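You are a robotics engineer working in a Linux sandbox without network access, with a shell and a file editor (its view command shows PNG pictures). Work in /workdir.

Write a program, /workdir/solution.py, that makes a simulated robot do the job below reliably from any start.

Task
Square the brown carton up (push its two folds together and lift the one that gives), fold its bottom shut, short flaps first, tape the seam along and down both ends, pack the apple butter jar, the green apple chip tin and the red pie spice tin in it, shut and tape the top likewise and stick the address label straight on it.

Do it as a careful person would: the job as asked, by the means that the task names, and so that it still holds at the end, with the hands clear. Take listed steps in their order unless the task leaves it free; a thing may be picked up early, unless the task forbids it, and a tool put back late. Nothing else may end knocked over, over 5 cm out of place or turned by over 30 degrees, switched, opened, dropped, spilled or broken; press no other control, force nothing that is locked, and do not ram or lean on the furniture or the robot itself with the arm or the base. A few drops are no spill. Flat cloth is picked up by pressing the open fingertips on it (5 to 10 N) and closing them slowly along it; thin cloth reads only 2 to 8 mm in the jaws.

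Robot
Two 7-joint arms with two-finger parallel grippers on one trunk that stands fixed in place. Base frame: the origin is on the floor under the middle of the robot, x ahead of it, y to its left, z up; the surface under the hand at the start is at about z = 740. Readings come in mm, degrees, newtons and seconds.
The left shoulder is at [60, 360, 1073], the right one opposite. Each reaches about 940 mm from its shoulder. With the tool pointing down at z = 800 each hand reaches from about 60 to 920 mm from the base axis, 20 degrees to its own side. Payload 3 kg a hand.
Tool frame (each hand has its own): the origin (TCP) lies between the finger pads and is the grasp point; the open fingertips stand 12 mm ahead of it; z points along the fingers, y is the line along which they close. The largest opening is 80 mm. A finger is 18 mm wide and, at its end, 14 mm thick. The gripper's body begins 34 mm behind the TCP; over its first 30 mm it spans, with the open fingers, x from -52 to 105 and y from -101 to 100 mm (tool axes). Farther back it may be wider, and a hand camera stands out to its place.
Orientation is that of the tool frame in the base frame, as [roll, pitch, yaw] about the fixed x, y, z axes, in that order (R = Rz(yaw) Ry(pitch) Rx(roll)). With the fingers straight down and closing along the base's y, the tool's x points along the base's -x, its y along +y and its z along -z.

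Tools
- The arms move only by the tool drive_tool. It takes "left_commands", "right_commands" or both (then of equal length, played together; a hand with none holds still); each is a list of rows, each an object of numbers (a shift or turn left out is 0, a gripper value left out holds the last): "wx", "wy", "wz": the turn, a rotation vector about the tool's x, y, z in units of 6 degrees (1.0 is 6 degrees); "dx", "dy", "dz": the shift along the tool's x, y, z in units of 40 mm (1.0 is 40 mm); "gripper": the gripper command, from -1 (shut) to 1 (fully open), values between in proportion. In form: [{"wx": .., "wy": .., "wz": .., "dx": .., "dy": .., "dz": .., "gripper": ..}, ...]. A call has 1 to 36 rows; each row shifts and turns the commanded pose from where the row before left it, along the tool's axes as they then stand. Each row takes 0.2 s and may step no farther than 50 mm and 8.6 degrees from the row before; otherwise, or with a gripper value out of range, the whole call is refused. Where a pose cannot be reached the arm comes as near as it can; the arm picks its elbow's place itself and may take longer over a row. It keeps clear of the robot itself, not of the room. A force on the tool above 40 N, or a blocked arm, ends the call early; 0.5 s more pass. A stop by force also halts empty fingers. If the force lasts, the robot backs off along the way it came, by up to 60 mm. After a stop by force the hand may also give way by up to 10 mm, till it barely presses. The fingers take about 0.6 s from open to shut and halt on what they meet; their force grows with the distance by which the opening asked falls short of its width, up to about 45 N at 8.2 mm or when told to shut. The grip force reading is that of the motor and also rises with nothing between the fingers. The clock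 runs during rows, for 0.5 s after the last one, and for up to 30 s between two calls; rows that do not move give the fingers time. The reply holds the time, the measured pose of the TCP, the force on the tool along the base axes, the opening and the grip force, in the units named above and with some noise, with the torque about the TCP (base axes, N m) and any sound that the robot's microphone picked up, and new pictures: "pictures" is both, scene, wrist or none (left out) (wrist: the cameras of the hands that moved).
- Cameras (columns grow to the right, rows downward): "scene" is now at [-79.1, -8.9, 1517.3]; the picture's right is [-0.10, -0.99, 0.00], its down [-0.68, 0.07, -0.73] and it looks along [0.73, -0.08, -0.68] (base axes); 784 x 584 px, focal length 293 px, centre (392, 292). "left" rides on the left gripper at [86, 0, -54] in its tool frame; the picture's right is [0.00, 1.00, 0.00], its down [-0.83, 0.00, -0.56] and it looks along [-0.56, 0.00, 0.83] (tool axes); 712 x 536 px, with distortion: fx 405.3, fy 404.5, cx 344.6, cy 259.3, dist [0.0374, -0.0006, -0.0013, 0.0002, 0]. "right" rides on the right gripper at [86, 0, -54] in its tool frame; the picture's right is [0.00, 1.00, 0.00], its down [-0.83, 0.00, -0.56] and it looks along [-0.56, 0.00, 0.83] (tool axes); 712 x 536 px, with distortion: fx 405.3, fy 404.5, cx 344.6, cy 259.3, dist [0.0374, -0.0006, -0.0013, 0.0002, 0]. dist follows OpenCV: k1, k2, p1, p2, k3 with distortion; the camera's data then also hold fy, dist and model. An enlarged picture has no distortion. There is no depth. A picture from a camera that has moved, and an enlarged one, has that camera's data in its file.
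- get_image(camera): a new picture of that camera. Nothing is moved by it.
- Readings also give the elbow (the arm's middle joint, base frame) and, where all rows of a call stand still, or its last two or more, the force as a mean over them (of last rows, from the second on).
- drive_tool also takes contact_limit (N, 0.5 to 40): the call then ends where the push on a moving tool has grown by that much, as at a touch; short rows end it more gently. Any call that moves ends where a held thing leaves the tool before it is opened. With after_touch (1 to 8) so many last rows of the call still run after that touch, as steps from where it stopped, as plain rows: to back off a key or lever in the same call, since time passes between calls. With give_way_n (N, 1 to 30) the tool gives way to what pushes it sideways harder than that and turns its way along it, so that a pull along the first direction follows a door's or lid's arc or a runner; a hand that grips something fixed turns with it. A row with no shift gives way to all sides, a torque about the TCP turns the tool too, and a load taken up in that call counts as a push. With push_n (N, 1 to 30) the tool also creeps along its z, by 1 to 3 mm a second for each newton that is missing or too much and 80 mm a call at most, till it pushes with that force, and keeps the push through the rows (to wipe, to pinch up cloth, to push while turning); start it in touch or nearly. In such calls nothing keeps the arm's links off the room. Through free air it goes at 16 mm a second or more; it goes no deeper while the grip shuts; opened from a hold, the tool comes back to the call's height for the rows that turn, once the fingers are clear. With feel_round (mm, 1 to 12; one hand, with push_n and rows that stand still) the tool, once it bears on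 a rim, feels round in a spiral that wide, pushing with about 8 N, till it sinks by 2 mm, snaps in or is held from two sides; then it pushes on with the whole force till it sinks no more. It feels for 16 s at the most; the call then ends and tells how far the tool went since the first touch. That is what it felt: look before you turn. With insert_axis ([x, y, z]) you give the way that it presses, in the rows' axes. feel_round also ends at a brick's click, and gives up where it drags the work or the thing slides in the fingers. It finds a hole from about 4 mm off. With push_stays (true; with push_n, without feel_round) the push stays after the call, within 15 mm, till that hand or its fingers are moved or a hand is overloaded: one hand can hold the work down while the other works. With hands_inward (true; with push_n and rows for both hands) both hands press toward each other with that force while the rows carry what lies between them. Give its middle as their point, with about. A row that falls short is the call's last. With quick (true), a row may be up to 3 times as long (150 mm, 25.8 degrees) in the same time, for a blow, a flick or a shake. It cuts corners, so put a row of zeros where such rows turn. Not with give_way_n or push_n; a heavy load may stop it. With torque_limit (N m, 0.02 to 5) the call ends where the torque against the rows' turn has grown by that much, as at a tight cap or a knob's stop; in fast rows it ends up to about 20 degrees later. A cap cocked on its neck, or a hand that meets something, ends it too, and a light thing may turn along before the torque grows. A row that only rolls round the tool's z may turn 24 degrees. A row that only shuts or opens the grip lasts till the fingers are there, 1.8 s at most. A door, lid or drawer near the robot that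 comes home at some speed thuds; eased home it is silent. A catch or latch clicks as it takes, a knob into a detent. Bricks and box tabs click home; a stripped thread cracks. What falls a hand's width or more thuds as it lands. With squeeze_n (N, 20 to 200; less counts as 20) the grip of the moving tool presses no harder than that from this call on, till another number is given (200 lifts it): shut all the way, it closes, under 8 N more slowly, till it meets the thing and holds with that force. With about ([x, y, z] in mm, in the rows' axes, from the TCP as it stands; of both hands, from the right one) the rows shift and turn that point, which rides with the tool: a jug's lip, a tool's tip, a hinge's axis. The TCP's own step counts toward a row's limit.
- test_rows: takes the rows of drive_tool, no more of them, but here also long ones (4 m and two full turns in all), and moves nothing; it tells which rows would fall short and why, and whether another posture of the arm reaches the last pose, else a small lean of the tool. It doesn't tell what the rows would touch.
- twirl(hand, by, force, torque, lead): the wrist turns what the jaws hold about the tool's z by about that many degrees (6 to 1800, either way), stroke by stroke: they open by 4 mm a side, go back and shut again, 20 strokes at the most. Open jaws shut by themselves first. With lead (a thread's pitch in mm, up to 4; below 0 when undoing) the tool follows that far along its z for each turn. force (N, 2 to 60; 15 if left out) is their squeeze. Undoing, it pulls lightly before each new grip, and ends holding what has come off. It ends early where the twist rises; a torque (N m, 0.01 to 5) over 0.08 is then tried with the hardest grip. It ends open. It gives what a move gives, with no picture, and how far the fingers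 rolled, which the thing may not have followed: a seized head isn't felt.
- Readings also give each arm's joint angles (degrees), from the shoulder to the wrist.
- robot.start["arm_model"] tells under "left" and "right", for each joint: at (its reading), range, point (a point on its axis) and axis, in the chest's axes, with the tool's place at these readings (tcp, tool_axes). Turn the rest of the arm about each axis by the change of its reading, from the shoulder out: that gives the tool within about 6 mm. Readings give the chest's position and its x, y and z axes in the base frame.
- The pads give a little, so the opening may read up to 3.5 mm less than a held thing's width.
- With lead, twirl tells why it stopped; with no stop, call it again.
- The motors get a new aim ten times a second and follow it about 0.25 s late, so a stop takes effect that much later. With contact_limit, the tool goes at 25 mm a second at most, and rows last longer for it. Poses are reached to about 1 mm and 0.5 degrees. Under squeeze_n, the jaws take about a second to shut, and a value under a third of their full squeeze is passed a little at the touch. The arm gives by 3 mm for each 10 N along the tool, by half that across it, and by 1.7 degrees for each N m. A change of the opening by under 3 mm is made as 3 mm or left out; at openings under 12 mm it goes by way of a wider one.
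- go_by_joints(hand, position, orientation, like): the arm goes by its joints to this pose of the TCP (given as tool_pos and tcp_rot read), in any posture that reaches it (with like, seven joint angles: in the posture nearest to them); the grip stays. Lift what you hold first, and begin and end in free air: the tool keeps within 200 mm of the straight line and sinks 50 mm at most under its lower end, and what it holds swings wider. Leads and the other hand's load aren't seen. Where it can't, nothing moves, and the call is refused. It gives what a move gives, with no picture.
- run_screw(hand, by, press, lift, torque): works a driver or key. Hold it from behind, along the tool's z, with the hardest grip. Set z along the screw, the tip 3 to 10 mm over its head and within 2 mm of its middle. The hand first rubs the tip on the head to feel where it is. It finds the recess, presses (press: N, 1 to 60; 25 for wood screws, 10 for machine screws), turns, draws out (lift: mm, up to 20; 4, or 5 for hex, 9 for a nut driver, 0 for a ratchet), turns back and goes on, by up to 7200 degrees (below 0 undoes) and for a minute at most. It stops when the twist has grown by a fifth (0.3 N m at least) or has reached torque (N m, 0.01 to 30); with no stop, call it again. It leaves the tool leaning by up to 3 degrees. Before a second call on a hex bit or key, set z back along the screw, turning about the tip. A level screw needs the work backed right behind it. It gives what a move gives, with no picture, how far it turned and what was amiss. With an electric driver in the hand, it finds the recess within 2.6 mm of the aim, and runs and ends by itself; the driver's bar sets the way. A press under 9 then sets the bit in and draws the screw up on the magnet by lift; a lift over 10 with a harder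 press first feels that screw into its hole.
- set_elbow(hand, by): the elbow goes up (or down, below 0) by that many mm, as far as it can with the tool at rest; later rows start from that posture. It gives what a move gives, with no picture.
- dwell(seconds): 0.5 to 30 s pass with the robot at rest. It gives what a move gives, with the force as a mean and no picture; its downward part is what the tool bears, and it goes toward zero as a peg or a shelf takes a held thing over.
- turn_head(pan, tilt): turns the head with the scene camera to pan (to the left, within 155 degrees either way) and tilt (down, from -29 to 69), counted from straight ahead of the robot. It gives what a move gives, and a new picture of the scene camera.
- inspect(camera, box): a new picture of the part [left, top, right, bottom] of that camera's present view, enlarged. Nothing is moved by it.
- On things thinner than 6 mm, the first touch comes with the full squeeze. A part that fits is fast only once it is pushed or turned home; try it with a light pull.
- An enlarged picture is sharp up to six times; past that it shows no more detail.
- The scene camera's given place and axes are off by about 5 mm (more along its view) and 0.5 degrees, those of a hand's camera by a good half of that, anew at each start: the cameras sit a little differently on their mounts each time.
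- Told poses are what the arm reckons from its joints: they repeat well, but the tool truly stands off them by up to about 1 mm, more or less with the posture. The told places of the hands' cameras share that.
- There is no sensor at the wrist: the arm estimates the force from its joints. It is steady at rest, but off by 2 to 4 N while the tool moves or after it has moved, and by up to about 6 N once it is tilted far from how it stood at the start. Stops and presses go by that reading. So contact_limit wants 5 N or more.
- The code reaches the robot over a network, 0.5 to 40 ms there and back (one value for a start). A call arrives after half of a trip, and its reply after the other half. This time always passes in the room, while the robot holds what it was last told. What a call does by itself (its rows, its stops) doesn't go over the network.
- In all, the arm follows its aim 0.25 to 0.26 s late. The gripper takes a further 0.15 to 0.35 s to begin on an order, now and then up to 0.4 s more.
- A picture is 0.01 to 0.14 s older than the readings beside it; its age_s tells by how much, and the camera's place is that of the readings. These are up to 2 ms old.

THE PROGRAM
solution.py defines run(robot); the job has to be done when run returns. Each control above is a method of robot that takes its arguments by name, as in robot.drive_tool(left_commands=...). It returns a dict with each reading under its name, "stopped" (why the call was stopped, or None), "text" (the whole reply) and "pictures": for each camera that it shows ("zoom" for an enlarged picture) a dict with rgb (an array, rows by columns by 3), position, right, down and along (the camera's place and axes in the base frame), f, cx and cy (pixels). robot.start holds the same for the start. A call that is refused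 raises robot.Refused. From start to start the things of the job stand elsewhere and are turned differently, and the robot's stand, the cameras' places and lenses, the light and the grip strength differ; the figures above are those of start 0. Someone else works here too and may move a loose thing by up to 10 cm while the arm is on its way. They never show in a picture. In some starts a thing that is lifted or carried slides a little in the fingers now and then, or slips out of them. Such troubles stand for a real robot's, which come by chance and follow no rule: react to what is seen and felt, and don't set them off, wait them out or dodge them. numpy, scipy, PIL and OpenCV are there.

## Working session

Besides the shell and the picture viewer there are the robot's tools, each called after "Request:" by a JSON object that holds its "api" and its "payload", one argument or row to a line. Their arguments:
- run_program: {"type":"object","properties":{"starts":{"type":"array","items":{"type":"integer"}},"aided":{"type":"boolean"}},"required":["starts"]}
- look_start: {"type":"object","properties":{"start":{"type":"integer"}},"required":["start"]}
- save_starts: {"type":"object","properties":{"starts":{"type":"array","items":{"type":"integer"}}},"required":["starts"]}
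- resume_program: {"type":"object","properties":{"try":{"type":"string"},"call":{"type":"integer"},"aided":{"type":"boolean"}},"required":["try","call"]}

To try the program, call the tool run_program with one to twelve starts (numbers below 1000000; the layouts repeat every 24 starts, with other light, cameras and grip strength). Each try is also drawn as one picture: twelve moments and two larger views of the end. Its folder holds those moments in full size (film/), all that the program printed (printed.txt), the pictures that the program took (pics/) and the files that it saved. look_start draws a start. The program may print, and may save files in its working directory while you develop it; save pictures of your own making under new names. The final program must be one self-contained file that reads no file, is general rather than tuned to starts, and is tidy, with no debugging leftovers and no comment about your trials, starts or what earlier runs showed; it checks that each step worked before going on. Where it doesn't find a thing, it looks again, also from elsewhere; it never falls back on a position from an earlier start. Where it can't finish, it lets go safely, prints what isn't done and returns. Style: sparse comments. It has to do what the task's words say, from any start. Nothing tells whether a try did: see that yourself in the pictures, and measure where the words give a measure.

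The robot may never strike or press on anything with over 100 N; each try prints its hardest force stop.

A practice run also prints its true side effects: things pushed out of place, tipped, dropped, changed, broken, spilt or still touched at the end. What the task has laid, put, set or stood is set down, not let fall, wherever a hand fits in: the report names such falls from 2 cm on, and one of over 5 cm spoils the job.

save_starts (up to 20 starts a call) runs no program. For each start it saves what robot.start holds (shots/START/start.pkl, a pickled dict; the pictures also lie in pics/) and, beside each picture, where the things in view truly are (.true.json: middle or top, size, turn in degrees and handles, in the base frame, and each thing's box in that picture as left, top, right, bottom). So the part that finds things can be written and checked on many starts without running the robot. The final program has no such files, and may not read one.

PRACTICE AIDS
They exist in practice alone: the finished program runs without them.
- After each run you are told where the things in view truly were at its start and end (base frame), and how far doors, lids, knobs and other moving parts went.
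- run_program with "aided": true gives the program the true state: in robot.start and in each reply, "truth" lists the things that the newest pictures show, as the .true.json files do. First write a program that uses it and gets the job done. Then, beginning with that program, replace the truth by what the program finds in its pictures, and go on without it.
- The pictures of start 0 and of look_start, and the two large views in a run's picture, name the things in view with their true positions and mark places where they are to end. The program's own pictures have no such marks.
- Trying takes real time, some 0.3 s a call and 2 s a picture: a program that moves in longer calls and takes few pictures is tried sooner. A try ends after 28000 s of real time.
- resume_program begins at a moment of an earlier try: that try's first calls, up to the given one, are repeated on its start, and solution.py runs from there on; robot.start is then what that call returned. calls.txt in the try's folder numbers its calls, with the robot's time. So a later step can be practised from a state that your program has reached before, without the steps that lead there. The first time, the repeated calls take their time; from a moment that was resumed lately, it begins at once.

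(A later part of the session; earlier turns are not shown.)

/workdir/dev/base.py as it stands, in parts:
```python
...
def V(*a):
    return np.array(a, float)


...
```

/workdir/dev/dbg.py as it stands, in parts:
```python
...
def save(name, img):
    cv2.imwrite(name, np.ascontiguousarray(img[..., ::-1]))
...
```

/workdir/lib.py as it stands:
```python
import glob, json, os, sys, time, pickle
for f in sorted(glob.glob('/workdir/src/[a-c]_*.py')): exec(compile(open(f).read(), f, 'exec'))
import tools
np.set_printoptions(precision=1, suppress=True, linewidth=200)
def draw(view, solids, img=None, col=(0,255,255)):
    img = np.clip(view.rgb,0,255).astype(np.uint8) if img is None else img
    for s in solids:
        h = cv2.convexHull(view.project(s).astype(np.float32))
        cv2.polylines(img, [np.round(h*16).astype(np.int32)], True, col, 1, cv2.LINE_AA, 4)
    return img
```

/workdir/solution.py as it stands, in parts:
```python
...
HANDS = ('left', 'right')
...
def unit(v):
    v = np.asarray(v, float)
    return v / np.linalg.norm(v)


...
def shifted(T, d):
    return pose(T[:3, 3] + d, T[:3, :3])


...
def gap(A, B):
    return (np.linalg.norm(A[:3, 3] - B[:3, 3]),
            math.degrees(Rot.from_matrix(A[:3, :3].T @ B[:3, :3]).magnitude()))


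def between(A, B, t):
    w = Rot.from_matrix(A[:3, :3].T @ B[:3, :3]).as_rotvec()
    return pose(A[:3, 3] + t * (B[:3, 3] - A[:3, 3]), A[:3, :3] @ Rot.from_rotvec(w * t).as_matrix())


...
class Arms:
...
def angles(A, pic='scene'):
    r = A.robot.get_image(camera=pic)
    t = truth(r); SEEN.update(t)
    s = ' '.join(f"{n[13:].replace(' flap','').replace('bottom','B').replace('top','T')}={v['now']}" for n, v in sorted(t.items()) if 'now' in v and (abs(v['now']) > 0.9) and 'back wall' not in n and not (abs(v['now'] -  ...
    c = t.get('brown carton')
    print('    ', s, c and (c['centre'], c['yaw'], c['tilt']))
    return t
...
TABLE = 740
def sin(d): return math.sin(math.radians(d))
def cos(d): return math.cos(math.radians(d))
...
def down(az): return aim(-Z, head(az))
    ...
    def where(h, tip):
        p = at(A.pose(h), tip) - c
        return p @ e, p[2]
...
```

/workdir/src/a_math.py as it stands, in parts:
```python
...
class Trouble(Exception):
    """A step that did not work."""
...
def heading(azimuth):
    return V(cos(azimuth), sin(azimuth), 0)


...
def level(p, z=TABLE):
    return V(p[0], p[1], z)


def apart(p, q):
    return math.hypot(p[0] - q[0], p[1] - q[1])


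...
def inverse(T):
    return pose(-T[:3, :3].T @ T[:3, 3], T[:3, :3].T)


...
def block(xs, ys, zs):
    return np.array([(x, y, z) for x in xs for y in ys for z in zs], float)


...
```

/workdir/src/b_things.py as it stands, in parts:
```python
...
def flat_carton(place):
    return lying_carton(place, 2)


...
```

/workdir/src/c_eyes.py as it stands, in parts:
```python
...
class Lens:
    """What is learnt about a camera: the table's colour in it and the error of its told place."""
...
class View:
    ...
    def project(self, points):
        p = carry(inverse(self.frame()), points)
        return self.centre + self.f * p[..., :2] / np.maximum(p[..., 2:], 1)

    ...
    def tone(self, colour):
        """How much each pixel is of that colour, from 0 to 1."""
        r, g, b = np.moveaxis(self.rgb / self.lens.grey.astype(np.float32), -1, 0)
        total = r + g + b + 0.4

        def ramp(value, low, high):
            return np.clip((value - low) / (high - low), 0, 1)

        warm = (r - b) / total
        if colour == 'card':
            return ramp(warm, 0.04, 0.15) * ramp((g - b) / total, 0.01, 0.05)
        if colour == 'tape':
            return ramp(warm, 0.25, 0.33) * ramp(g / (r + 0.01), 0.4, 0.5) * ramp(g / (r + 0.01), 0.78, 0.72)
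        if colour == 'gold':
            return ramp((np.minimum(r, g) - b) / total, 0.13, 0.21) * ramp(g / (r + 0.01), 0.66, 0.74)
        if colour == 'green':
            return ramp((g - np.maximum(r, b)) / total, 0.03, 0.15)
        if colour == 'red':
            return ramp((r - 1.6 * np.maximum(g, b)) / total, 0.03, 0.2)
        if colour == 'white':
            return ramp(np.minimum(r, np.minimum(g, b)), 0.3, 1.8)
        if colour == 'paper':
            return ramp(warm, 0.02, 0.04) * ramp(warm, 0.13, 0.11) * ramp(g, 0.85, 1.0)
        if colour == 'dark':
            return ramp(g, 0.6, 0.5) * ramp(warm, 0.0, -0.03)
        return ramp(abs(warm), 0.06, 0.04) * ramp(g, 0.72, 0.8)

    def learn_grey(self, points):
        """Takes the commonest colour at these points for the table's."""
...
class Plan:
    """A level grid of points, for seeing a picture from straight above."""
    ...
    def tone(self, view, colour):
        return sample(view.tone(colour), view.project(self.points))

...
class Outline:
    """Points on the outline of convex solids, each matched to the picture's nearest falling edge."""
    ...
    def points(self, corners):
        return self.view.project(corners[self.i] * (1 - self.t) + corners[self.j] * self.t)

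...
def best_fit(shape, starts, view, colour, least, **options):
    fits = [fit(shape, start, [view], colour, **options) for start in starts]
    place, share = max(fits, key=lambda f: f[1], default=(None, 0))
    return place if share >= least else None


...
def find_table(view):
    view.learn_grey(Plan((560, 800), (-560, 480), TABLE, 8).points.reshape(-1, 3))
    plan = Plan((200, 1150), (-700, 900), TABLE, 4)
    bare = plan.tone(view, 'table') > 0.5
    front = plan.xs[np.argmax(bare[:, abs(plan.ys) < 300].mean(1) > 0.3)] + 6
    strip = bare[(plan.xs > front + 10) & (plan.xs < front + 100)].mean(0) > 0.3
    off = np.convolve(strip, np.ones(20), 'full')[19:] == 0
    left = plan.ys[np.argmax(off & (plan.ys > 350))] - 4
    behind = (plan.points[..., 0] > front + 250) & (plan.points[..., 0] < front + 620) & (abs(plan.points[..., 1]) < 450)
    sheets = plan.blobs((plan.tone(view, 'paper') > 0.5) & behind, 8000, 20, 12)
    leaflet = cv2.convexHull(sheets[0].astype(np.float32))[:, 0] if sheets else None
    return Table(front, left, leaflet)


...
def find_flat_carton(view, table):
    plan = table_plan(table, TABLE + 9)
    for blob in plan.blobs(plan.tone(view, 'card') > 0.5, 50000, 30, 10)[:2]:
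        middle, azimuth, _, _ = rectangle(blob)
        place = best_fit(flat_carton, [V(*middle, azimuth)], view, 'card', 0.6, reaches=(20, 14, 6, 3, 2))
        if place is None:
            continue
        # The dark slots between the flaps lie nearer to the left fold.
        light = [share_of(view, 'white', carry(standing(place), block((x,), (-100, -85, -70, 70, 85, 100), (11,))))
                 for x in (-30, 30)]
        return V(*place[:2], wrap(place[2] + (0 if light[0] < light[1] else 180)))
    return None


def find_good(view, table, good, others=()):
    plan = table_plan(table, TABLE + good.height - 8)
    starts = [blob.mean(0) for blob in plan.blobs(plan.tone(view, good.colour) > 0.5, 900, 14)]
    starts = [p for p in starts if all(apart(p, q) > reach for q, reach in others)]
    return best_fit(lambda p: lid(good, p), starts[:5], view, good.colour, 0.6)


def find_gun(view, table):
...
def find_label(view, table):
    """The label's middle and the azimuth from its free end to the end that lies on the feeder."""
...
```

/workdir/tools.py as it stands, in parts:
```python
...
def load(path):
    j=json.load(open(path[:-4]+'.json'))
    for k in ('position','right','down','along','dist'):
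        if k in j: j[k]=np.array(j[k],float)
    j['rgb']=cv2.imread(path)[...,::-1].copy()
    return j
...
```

```bash
cd /workdir; cat > t8.py <<'EOF'
from lib import *
ims=[]
for i in (0,1,2,4,5,9):
    d=f'runs/036_start{i}/pics/'
    T={t['name']:t for t in json.load(open(f'shots/{i}/pics/000_scene.true.json'))['things']}
    L=Lens(5,.5); v=View(tools.load(d+'002_scene.png'),L)
    tb=find_table(v); z=View(tools.load(d+'004_zoom.png'),L)
    c=find_flat_carton(v,tb); c2=find_flat_carton(z,tb)
    print(i,tb.front,tb.left,tb.leaflet is not None and tb.leaflet[:,0].min(),c,c2,T.get('brown carton',{}).get('yaw'),L.grey)
    ims.append(draw(z,flat_carton(c2))[150:500,250:750])
tools.save('v/a.png',cv2.resize(np.vstack([np.hstack(ims[:3]),np.hstack(ims[3:])]),None,fx=1.3,fy=1.3))
EOF
python3 t8.py
```

```text
0 494 504 904.0 [634.7 -92.3 -83.1] [632.9 -92.9 -83. ] -85.0 [160.4 159.9 159. ]
1 226 348 False [ 729.4 -107.7  -88.4] [ 727.3 -106.7  -87.7] -90.0 [188.3 187.9 175.7]
2 522 608 916.0 [700.2  -2.2 -63.1] [697.7  -1.2 -62.6] -65.0 [154.8 155.5 156.6]
4 550 544 968.0 [680.5 -77.7 -96.8] [678.5 -78.2 -96.1] -98.0 [140.2 151.7 157. ]
5 510 660 996.0 [698.8  15.  172.5] [696.   13.6  -7.7] None [176.4 167.1 156.7]
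9 254 504 748.0 [602.5 -62.6 -93.7] None -96.0 [142.  145.  145.8]Traceback (most recent call last):
  File "/workdir/t8.py", line 10, in <module>
    ims.append(draw(z,flat_carton(c2))[150:500,250:750])
                      ~~~~~~~~~~~^^^^
  File "/workdir/src/b_things.py", line 49, in flat_carton
    return lying_carton(place, 2)
  File "/workdir/src/b_things.py", line 45, in lying_carton
    return placed(standing(place, TABLE + CARD + 70 * sin(corner)) @ pose(R=rot(X, 90)), carton(corner))
                  ~~~~~~~~^^^^^^^^^^^^^^^^^^^^^^^^^^^^^^^^^^^^^^^^
  File "/workdir/src/a_math.py", line 109, in standing
    return pose(level(place, z), rot(Z, place[2]))
                ~~~~~^^^^^^^^^^
  File "/workdir/src/a_math.py", line 52, in level
    return V(p[0], p[1], z)
             ~^^^
TypeError: 'NoneType' object is not subscriptable
```

View /workdir/v/a.png

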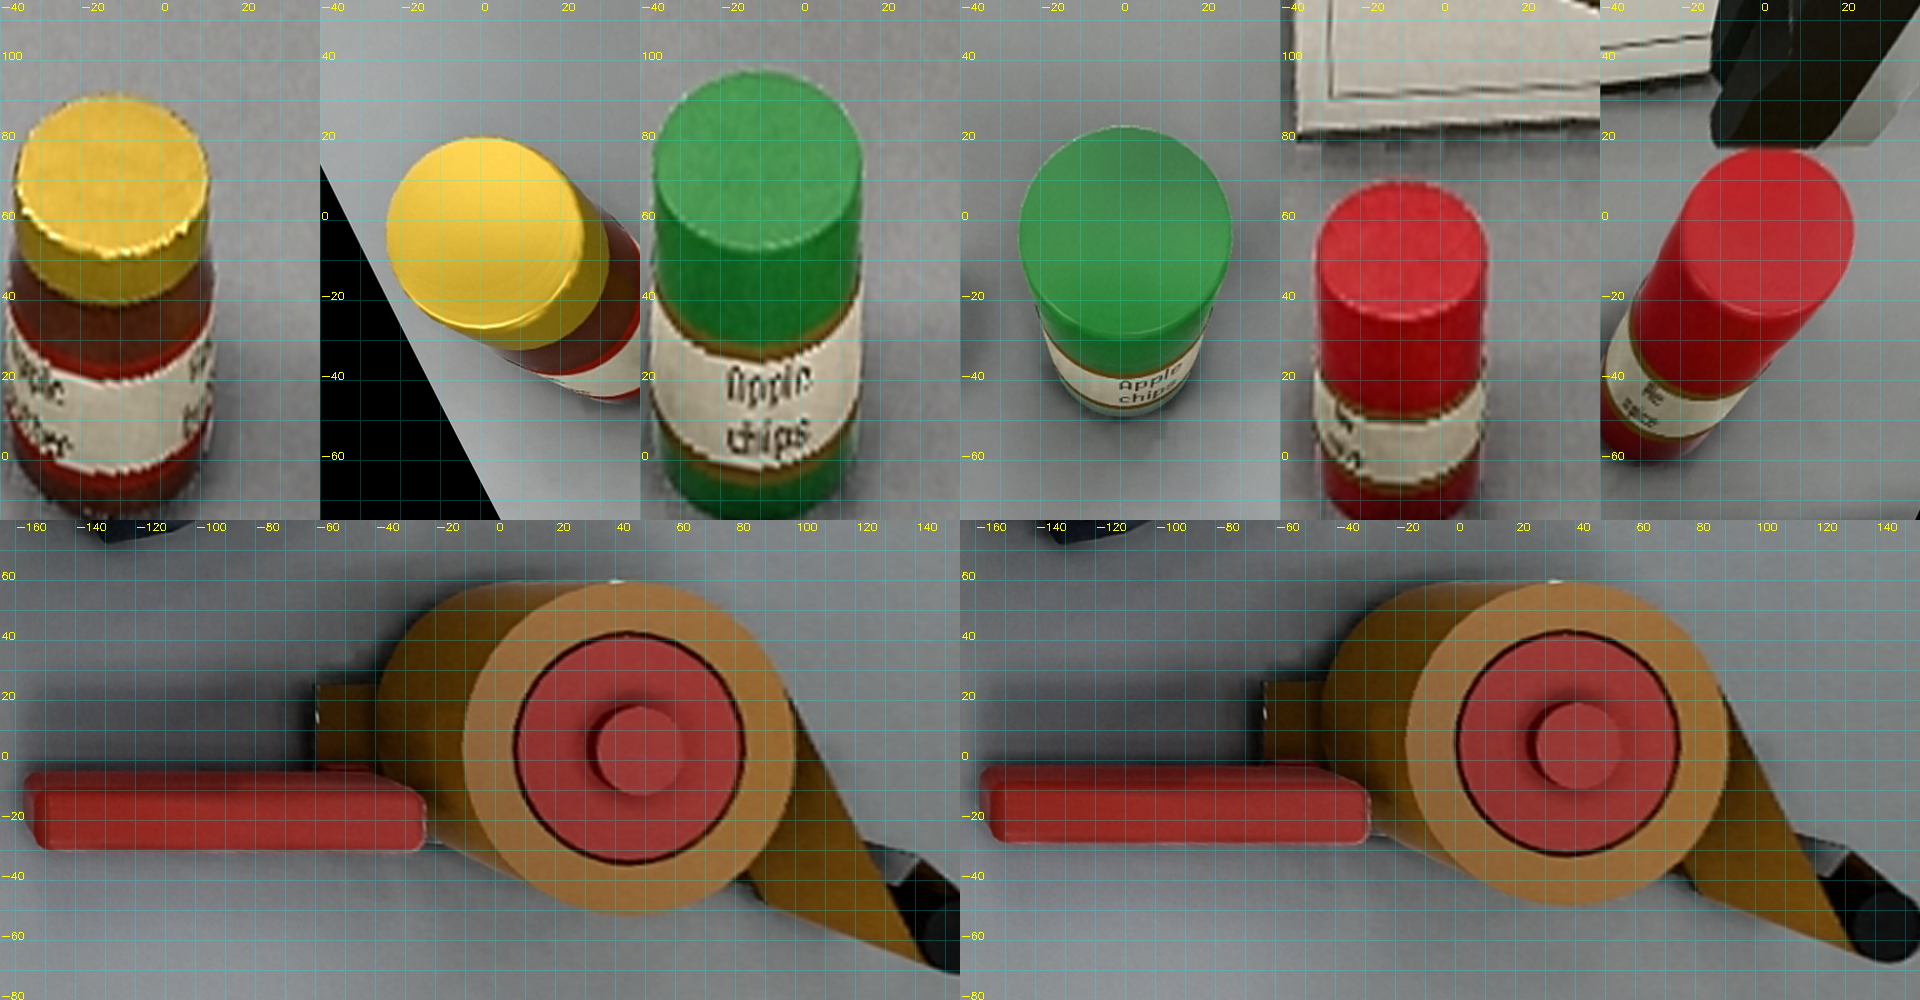

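```bash
cd /workdir; ls runs/036_start9/pics | grep png | tr '\n' ' '; sed -i "s/d+'004_zoom.png'/sorted(glob.glob(d+'*zoom.png'))[1]/; s/flat_carton(c2))/flat_carton(c2 if c2 is not None else c))/" t8.py; python3 t8.py
```

```text
000_left.png 000_right.png 000_scene.png 002_scene.png 003_zoom.png 004_zoom.png 005_zoom.png 006_left.png 007_right.png 009_left.png 012_left.png 014_left.png 015_right.png 018_left.png 019_right.png 0 494 504 904.0 [634.7 -92.3 -83.1] [632.9 -92.9 -83. ] -85.0 [160.4 159.9 159. ]
1 226 348 False [ 729.4 -107.7  -88.4] [ 727.3 -106.7  -87.7] -90.0 [188.3 187.9 175.7]
2 522 608 916.0 [700.2  -2.2 -63.1] [697.7  -1.2 -62.6] -65.0 [154.8 155.5 156.6]
4 550 544 968.0 [680.5 -77.7 -96.8] [678.5 -78.2 -96.1] -98.0 [140.2 151.7 157. ]
5 510 660 996.0 [698.8  15.  172.5] [696.   13.6  -7.7] None [176.4 167.1 156.7]
9 254 504 748.0 [602.5 -62.6 -93.7] None -96.0 [142.  145.  145.8]
```

View /workdir/v/a.png

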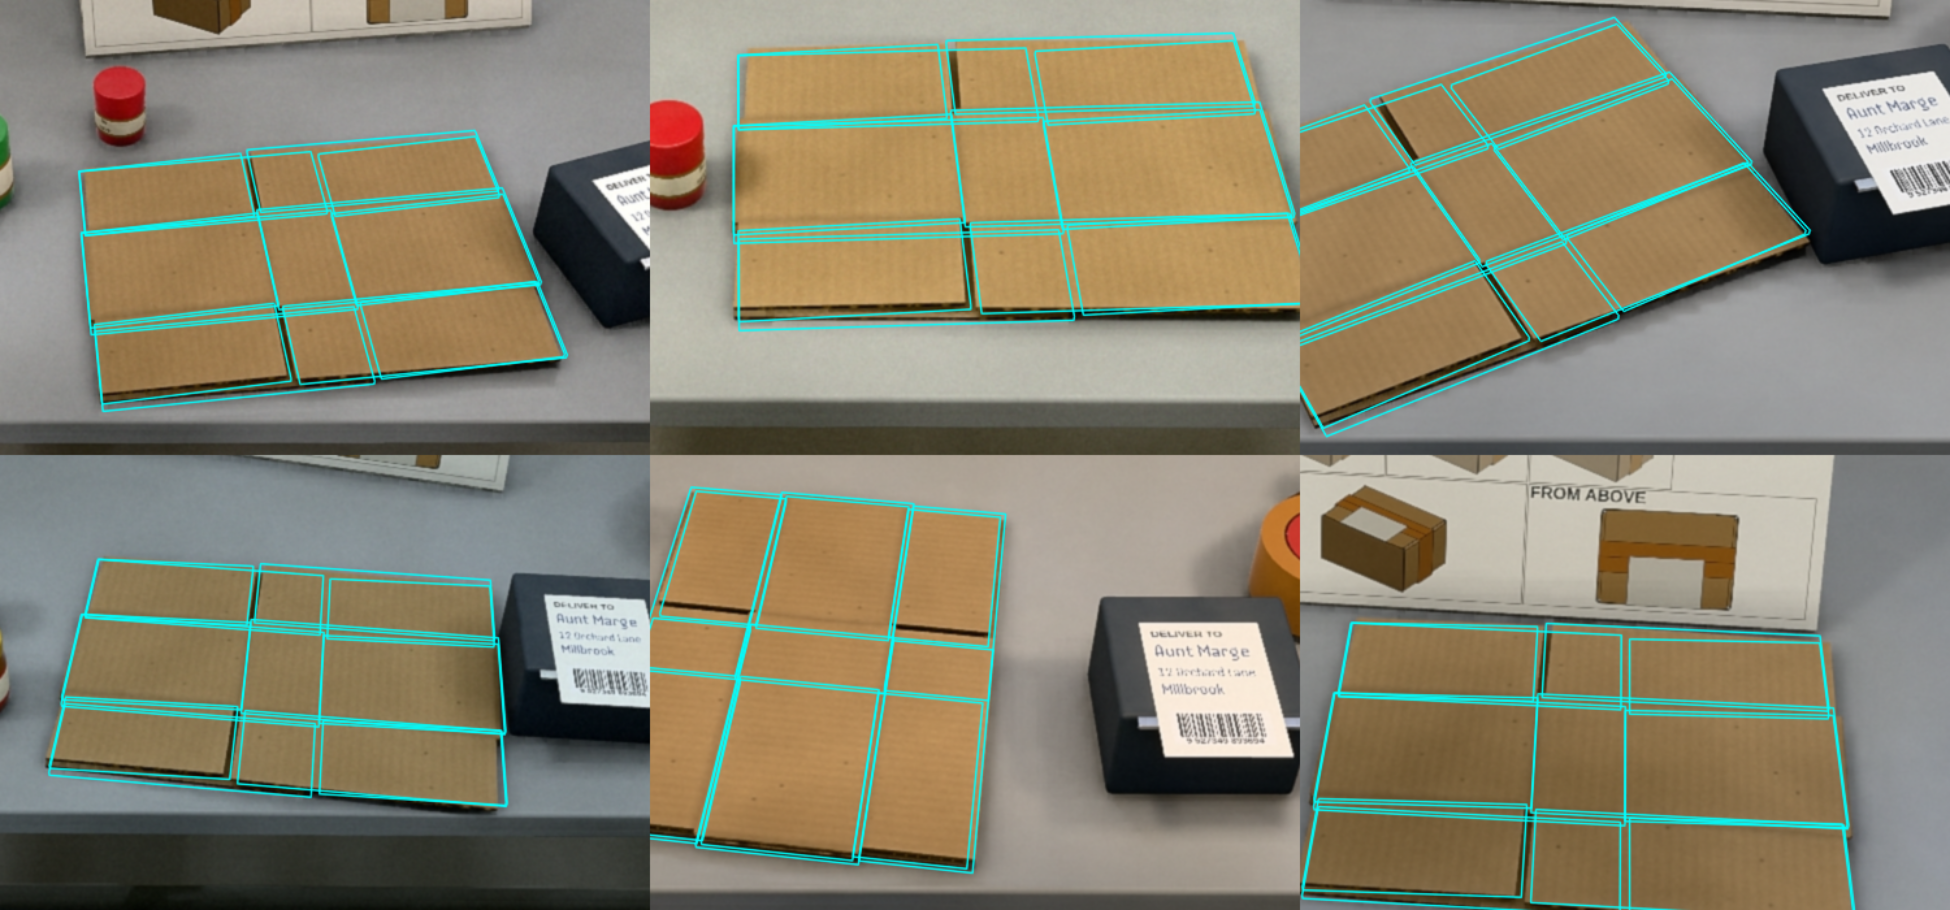

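```bash
cd /workdir; cat >> lib.py <<'EOF'
def show(view, colour, solids, reach=4, k=2, tone=False):
    t=view.tone(colour); o=Outline(view,t,solids,reach); uv=o.points(np.vstack(solids))
    img=(np.dstack([t]*3)*200 if tone else np.clip(view.rgb,0,255)).astype(np.uint8)
    img=cv2.resize(img,None,fx=k,fy=k,interpolation=cv2.INTER_LINEAR)
    for a,b,keep in zip(uv,o.edge,o.keep):
        if keep:
            cv2.circle(img,tuple(((a+.5)*k).astype(int)),1,(0,255,255),-1); cv2.circle(img,tuple(((b+.5)*k).astype(int)),1,(255,0,0),-1)
    lo=np.maximum(uv.min(0)-25,0).astype(int)*k; hi=(uv.max(0)+25).astype(int)*k
    return img[lo[1]:hi[1],lo[0]:hi[0]]
def sheet(ims,cols,w,name='v/a.png'):
    ims=[cv2.resize(a,(w,int(a.shape[0]*w/a.shape[1])),interpolation=cv2.INTER_AREA) for a in ims]
    rows=[]
    for i in range(0,len(ims),cols):
        r=ims[i:i+cols]; h=max(a.shape[0] for a in r); row=np.zeros((h,w*cols,3),np.uint8)
        for j,a in enumerate(r): row[:a.shape[0],j*w:(j+1)*w]=a
        rows.append(row)
    tools.save('/workdir/'+name,np.vstack(rows))
EOF
python3 - <<'EOF'
from lib import *
d='runs/036_start2/pics/'
L=Lens(5,.5); v=View(tools.load(d+'002_scene.png'),L); tb=find_table(v); z=View(tools.load(d+'004_zoom.png'),L)
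c=find_flat_carton(z,tb); print(fit(flat_carton,c,[z],'card'), fit(flat_carton,c-V(0,0,2.4),[z],'card',reaches=(3,2,2)))
sheet([show(z,'card',flat_carton(c),6,3,True),show(z,'card',flat_carton(c-V(0,0,2.4)),6,3)],2,900)
EOF
```

```text
(array([698. ,  -2.2, -65.5]), np.float64(0.9935691318327974)) (array([698. ,  -2.2, -65.5]), np.float64(0.9935691318327974))
```

View /workdir/v/a.png

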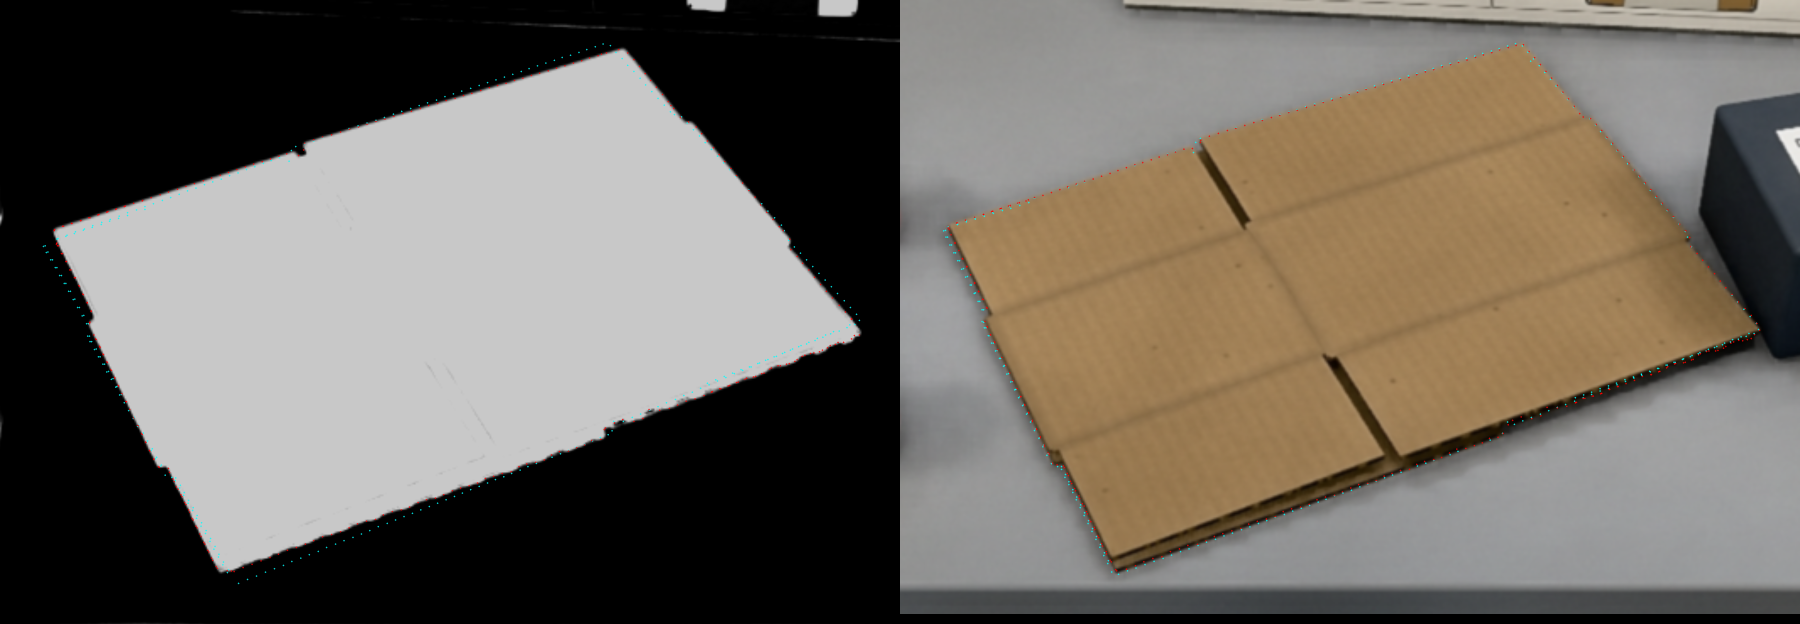

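```bash
cd /workdir/src; python3 - <<'EOF'
s=open('c_eyes.py').read()
a=s.index("    bare = plan.tone(view, 'table') > 0.5"); b=s.index("    strip = bare[")
s=s[:a]+"""    bare, dim = plan.tone(view, 'table') > 0.5, plan.tone(view, 'dim') > 0.5
    ahead = abs(plan.ys) < 300
    under = (dim[:, ahead].sum(1) > 4 * bare[:, ahead].sum(1)) & (dim[:, ahead].mean(1) > 0.35) & (plan.xs < 640)
    front = plan.xs[under].max(initial=plan.xs[0]) + 8
"""+s[b:]
s=s.replace("""        if colour == 'dark':
""","""        if colour == 'dim':
            return ramp(g, 0.8, 0.72) * ramp(warm, 0.13, 0.1)
        if colour == 'dark':
""")
a=s.index("        place = best_fit(flat_carton"); b=s.index("    return None\n\n\ndef find_good")
s=s[:a]+"""        place = best_fit(flat_carton, [V(*middle, azimuth + turn) for turn in (0, 180)], view, 'card', 0.6)
        if place is not None:
            return place
"""+s[b:]
open('c_eyes.py','w').write(s)
EOF
cat > d_arms.py <<'EOF'


# ---------------------------------------------------------------- the arms

SHOULDER = {'left': V(60, 360, 1073), 'right': V(60, -360, 1073)}
LOWEST = V(-164, -99, -164, 6, -164, -33, -209)
HIGHEST = V(164, 99, 164, 174, 164, 179, 119)
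HOME = {'left': pose((450, 450, 1050), down(180)), 'right': pose((450, -450, 1050), down(180))}
HOME_JOINTS = {'left': V(13, -25, 0, 147, 0, 58, 13), 'right': V(-13, -25, 0, 147, 0, 58, -13)}
GIVE = 0.45  # mm that the arm yields for each newton
TIP = 12  # from the TCP to the fingertips


def postures(hand, T):
    """The elbow-up joint angles that reach T, and how far each set stays from its limits."""
    def dot(a, b):
        return (a * b).sum(-1, keepdims=True)

    def angle(a, b, axis):
        return np.arctan2(dot(np.cross(a, b), axis), dot(a, b))

    q7 = np.radians(np.arange(LOWEST[6], HIGHEST[6], 3))[:, None]
    x, y, z = T[:3, :3].T
    offset = np.sin(q7) * y - np.cos(q7) * x
    wrist = T[:3, 3] - 210.4 * z - 88 * offset
    back = SHOULDER[hand] - wrist
    span, upper, fore = np.sqrt(dot(back, back)), math.hypot(316, 82.5), math.hypot(384, 82.5)
    found = []
    with np.errstate(invalid='ignore'):
        q4 = (2 * math.pi - math.atan2(316, 82.5) - math.atan2(384, 82.5)
              - np.arccos((upper ** 2 + fore ** 2 - span ** 2) / (2 * upper * fore)))
        off_line = np.arccos((fore ** 2 + span ** 2 - upper ** 2) / (2 * fore * span)) + math.atan2(82.5, 384)
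        spread = np.arccos(-np.cos(off_line) * span / np.hypot(dot(back, z), dot(back, offset)))
        for side in (1, -1):
            q6 = (np.arctan2(dot(back, offset), dot(back, z)) + side * spread + math.pi / 2) % math.tau - math.pi / 2
            forearm = np.cos(q6) * z + np.sin(q6) * offset
            inward = unit(back - dot(back, forearm) * forearm)
            upper_arm, elbow_axis = np.cos(q4) * forearm - np.sin(q4) * inward, np.cross(forearm, inward)
            lean = np.where(upper_arm[:, :1] < 0, -1, 1)
            q1 = np.arctan2(lean * upper_arm[:, 1:2], lean * upper_arm[:, :1])
            q3 = angle(np.hstack([-np.sin(q1), np.cos(q1), 0 * q1]), elbow_axis, upper_arm)
            q5 = angle(elbow_axis, np.cross(offset, z), forearm)
            found.append(np.degrees(np.hstack([q1, lean * np.arccos(upper_arm[:, 2:]), q3, q4, q5, q6, q7])))
    q = np.vstack(found)
    q = q[np.isfinite(q).all(1)]
    q = q[(abs(q[:, 1]) < 75) & (abs(q[:, 2]) < 110)]
    return q, np.minimum(np.minimum(q - LOWEST, HIGHEST - q).min(1), q[:, 3] - 30)


def leeway(hand, *poses):
    """Degrees to the nearest joint limit at the worst of the poses, in postures like the usual one."""
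    def best(q, margin):
        return margin[(abs(q[:, 2]) < 45) & (abs(q[:, 4]) < 100)].max(initial=-1)
    return min(best(*postures(hand, T)) for T in poses)


class Arms:
    def __init__(self, robot):
        self.robot, self.last = robot, robot.start
        self.aimed = {hand: self.pose(hand) for hand in HANDS}

    def pose(self, hand):
        turn = Rotation.from_euler('xyz', self.last[hand + '_tcp_rot'], degrees=True)
        return pose(self.last[hand + '_tool_pos'], turn.as_matrix())

    def force(self, hand):
        return V(*self.last[hand + '_force'])

    def opening(self, hand):
        return self.last[hand + '_opening']

    def joints(self, hand):
        return V(*self.last[hand + '_joint angles'])

    def call(self, name, **arguments):
        self.last = getattr(self.robot, name)(**arguments)
        return self.last

    def sync(self, *hands):
        for hand in hands or HANDS:
            self.aimed[hand] = self.pose(hand)

    def rows(self, ways, step, turn):
        """Rows of equal number that take each hand through its poses."""
        rows, now = {hand: [] for hand in ways}, dict(self.aimed)
        for leg in range(max(map(len, ways.values()))):
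            goal = {hand: way[leg] if leg < len(way) else now[hand] for hand, way in ways.items()}
            gaps = [gap(now[hand], goal[hand]) for hand in ways]
            n = max(1, math.ceil(max(max(mm / step, degrees / turn) for mm, degrees in gaps) - 1e-6))
            for hand in ways:
                path = [between(now[hand], goal[hand], k / n) for k in range(n + 1)]
                for A, B in zip(path, path[1:]):
                    D = inverse(A) @ B
                    values = [*D[:3, 3] / 40, *Rotation.from_matrix(D[:3, :3]).as_rotvec(degrees=True) / 6]
                    rows[hand].append(dict(zip(('dx', 'dy', 'dz', 'wx', 'wy', 'wz'), map(float, values))))
            now.update(goal)
        return rows, now

    def move(self, left=None, right=None, step=40, turn=8, jaws=None, wait=0, **options):
        """Takes one or both hands through poses, at most step mm and turn degrees in a row.

        Returns whether a contact_limit ended the move; any other stop is trouble.
        """
        jaws = jaws or {}
        ways = {hand: [] for hand in jaws}
        for hand, way in zip(HANDS, (left, right)):
            if way is not None:
                ways[hand] = [way] if isinstance(way, np.ndarray) else list(way)
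        rows, goal = self.rows(ways, step, turn)
        for hand in ways:
            rows[hand] += [{'dx': 0.0} for _ in range(max(wait, 0 if rows[hand] else 1))]
            if hand in jaws:
                rows[hand][0]['gripper'] = float(np.clip(jaws[hand] / 40 - 1, -1, 1))
        for first in range(0, len(rows[hand]), 36):
            reply = self.call('drive_tool', **{h + '_commands': rows[h][first:first + 36] for h in ways}, **options)
            short = 'out of reach' in reply['text']
            if reply['stopped'] or short:
                self.sync(*ways)
                if short or 'contact_limit' not in options:
                    raise Trouble(reply['stopped'] or 'a pose was out of reach')
                return True
        for hand in ways:
            along = goal[hand][:3, 2]
            crept = (self.pose(hand) - goal[hand])[:3, 3] @ along + GIVE * options.get('push_n', 0)
            self.aimed[hand] = shifted(goal[hand], crept * along) if 'push_n' in options else goal[hand]
        return False

    def go(self, hand, way, jaws=None, **options):
        return self.move(**{hand: way}, jaws=None if jaws is None else {hand: jaws}, **options)

    def grip(self, hand, opening, wait=2):
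        self.move(jaws={hand: opening}, wait=wait)
        return self.opening(hand)

    def swing(self, hand, T, like):
        """Goes through free air to T, into the posture nearest to those joint angles."""
        orientation = Rotation.from_matrix(T[:3, :3]).as_euler('xyz', degrees=True)
        reply = self.call('go_by_joints', hand=hand, position=T[:3, 3].tolist(), orientation=orientation.tolist(),
                          like=[float(q) for q in like])
        self.sync(hand)
        if reply['stopped']:
            raise Trouble(reply['stopped'])

    def home(self, *hands):
        """Rises clear of the work and goes to the side, where the head camera sees past the arm."""
        hands = hands or HANDS
        ways = {}
        for hand in hands:
            T = self.aimed[hand]
            if apart(T[:3, 3], HOME[hand][:3, 3]) > 20 and T[2, 3] < 1010:
                ways[hand] = [pose(level(T[:3, 3], 1020), T[:3, :3])]
        plain = [hand for hand in hands if abs(self.joints(hand)[4]) < 75]
        for hand in plain:
            ways[hand] = ways.get(hand, []) + [HOME[hand]]
        if ways:
            self.move(**ways, wait=1)
        for hand in hands:
            if hand not in plain or abs(self.joints(hand) - HOME_JOINTS[hand]).max() > 30:
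                self.swing(hand, HOME[hand], HOME_JOINTS[hand])
        self.sync(*hands)
EOF
cat > e_sight.py <<'EOF'


# ---------------------------------------------------------------- looking

def camera_over(point, height, back, azimuth=180):
    """A hand pose whose camera is that far above the table and looks at the point from that azimuth."""
    return pose(level(point, TABLE + height - 54) + (back - 86) * heading(azimuth), down(azimuth))


class Eyes:
    def __init__(self, arms):
        self.arms = arms
        self.lenses = {'scene': Lens(6, 0.6), 'left': Lens(3, 0.35), 'right': Lens(3, 0.35)}
        self.wide = self.table = None

    def look(self, camera):
        return View(self.arms.robot.get_image(camera=camera)['pictures'][camera], self.lenses[camera])

    def zoom(self, points):
        """An enlarged picture from the head that takes in these points."""
        uv = self.wide.project(points)
        size = self.wide.size
        half = size * np.clip((np.ptp(uv, axis=0) / size).max(), 1 / 6, 1) / 2
        middle = np.clip((uv.min(0) + uv.max(0)) / 2, half, size - half)
        reply = self.arms.robot.inspect(camera='scene', box=[*(middle - half).tolist(), *(middle + half).tolist()])
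        return View(reply['pictures']['zoom'], self.lenses['scene'])

    def zoom_at(self, point, radius, height=0):
        return self.zoom(level(point) + block((-radius, radius), (-radius, radius), (0, height)))

    def zoom_across(self, right, left):
        return self.zoom(block((self.table.front - 20, self.table.front + 560), (right, left), (TABLE,)))

    def survey(self):
        """Finds the table and the flat carton, and uses the carton to true up all three cameras."""
        arms = self.arms
        for pan, tilt in ((0, 45), (0, 52), (8, 40)):
            self.wide = View(arms.call('turn_head', pan=pan, tilt=tilt)['pictures']['scene'], self.lenses['scene'])
            self.table = find_table(self.wide)
            place = find_flat_carton(self.wide, self.table)
            if place is not None:
                break
        else:
            raise Trouble('the flat carton is not to be seen')
        views = [self.zoom_at(place, 210)]
        for hand, side in (('left', 105), ('right', 255)):
            for azimuth in (180, side):
                arms.go(hand, camera_over(place, 360, 200, azimuth), wait=2)
                views.append(self.look(hand))
            around = Plan((self.table.front + 10, place[0] + 200), (place[1] - 350, place[1] + 350), TABLE, 8).points
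            views[-2].learn_grey(around.reshape(-1, 3))
            arms.home(hand)
        return views
EOF
cd ..; cat > mk.sh <<'EOF'
#!/bin/sh
# mk.sh [extra dev files] : builds solution.py from src/ (plus dev files)
cd /workdir; cat src/[a-y]_*.py > solution.py
if [ $# -eq 0 ]; then cat src/z_run.py >> solution.py; else for f in "$@"; do cat $f >> solution.py; done; fi
python3 -m py_compile solution.py
EOF
chmod +x mk.sh; cat > dev/x1.py <<'EOF'

def run(robot):
    arms = Arms(robot); eyes = Eyes(arms)
    arms.home(); print(arms.joints('left'), arms.joints('right'))
    eyes.survey(); tb = eyes.table
    l, r = eyes.zoom_across(-150, tb.left), eyes.zoom_across(tb.left - 1300, 0)
    g, lab = find_gun(r, tb), find_label(r, tb)
    gs = [find_good(l, tb, gd, [] if g is None else [(g, 170)]) for gd in GOODS]
    print(tb.front, tb.left, g, lab, gs)
    if g is not None and lab is not None and gs[2] is not None:
        arms.move(camera_over(gs[2], 210, 110), camera_over(level(g) - 40 * heading(g[2]), 260, 130, g[2] + 180), wait=2)
        eyes.look('left'); eyes.look('right')
        arms.go('right', camera_over(lab, 270, 110, lab[2] + 180), wait=2); eyes.look('right')
EOF
./mk.sh dev/x1.py; sed -i 's/\[a-c\]_/[a-y]_/' lib.py; python3 - <<'EOF'
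from lib import *
for h in HANDS:
    q,m=postures(h,HOME[h]); print(q[abs(q[:,2]).argmin()], leeway(h,HOME[h]))
EOF
```

```text
[ 13.  -24.7  -0.  146.8  -0.   57.9  13. ] 28.43444093662822
[-15.6 -24.7   2.5 146.8   1.2  57.9 -14. ] 28.323457216353262
```

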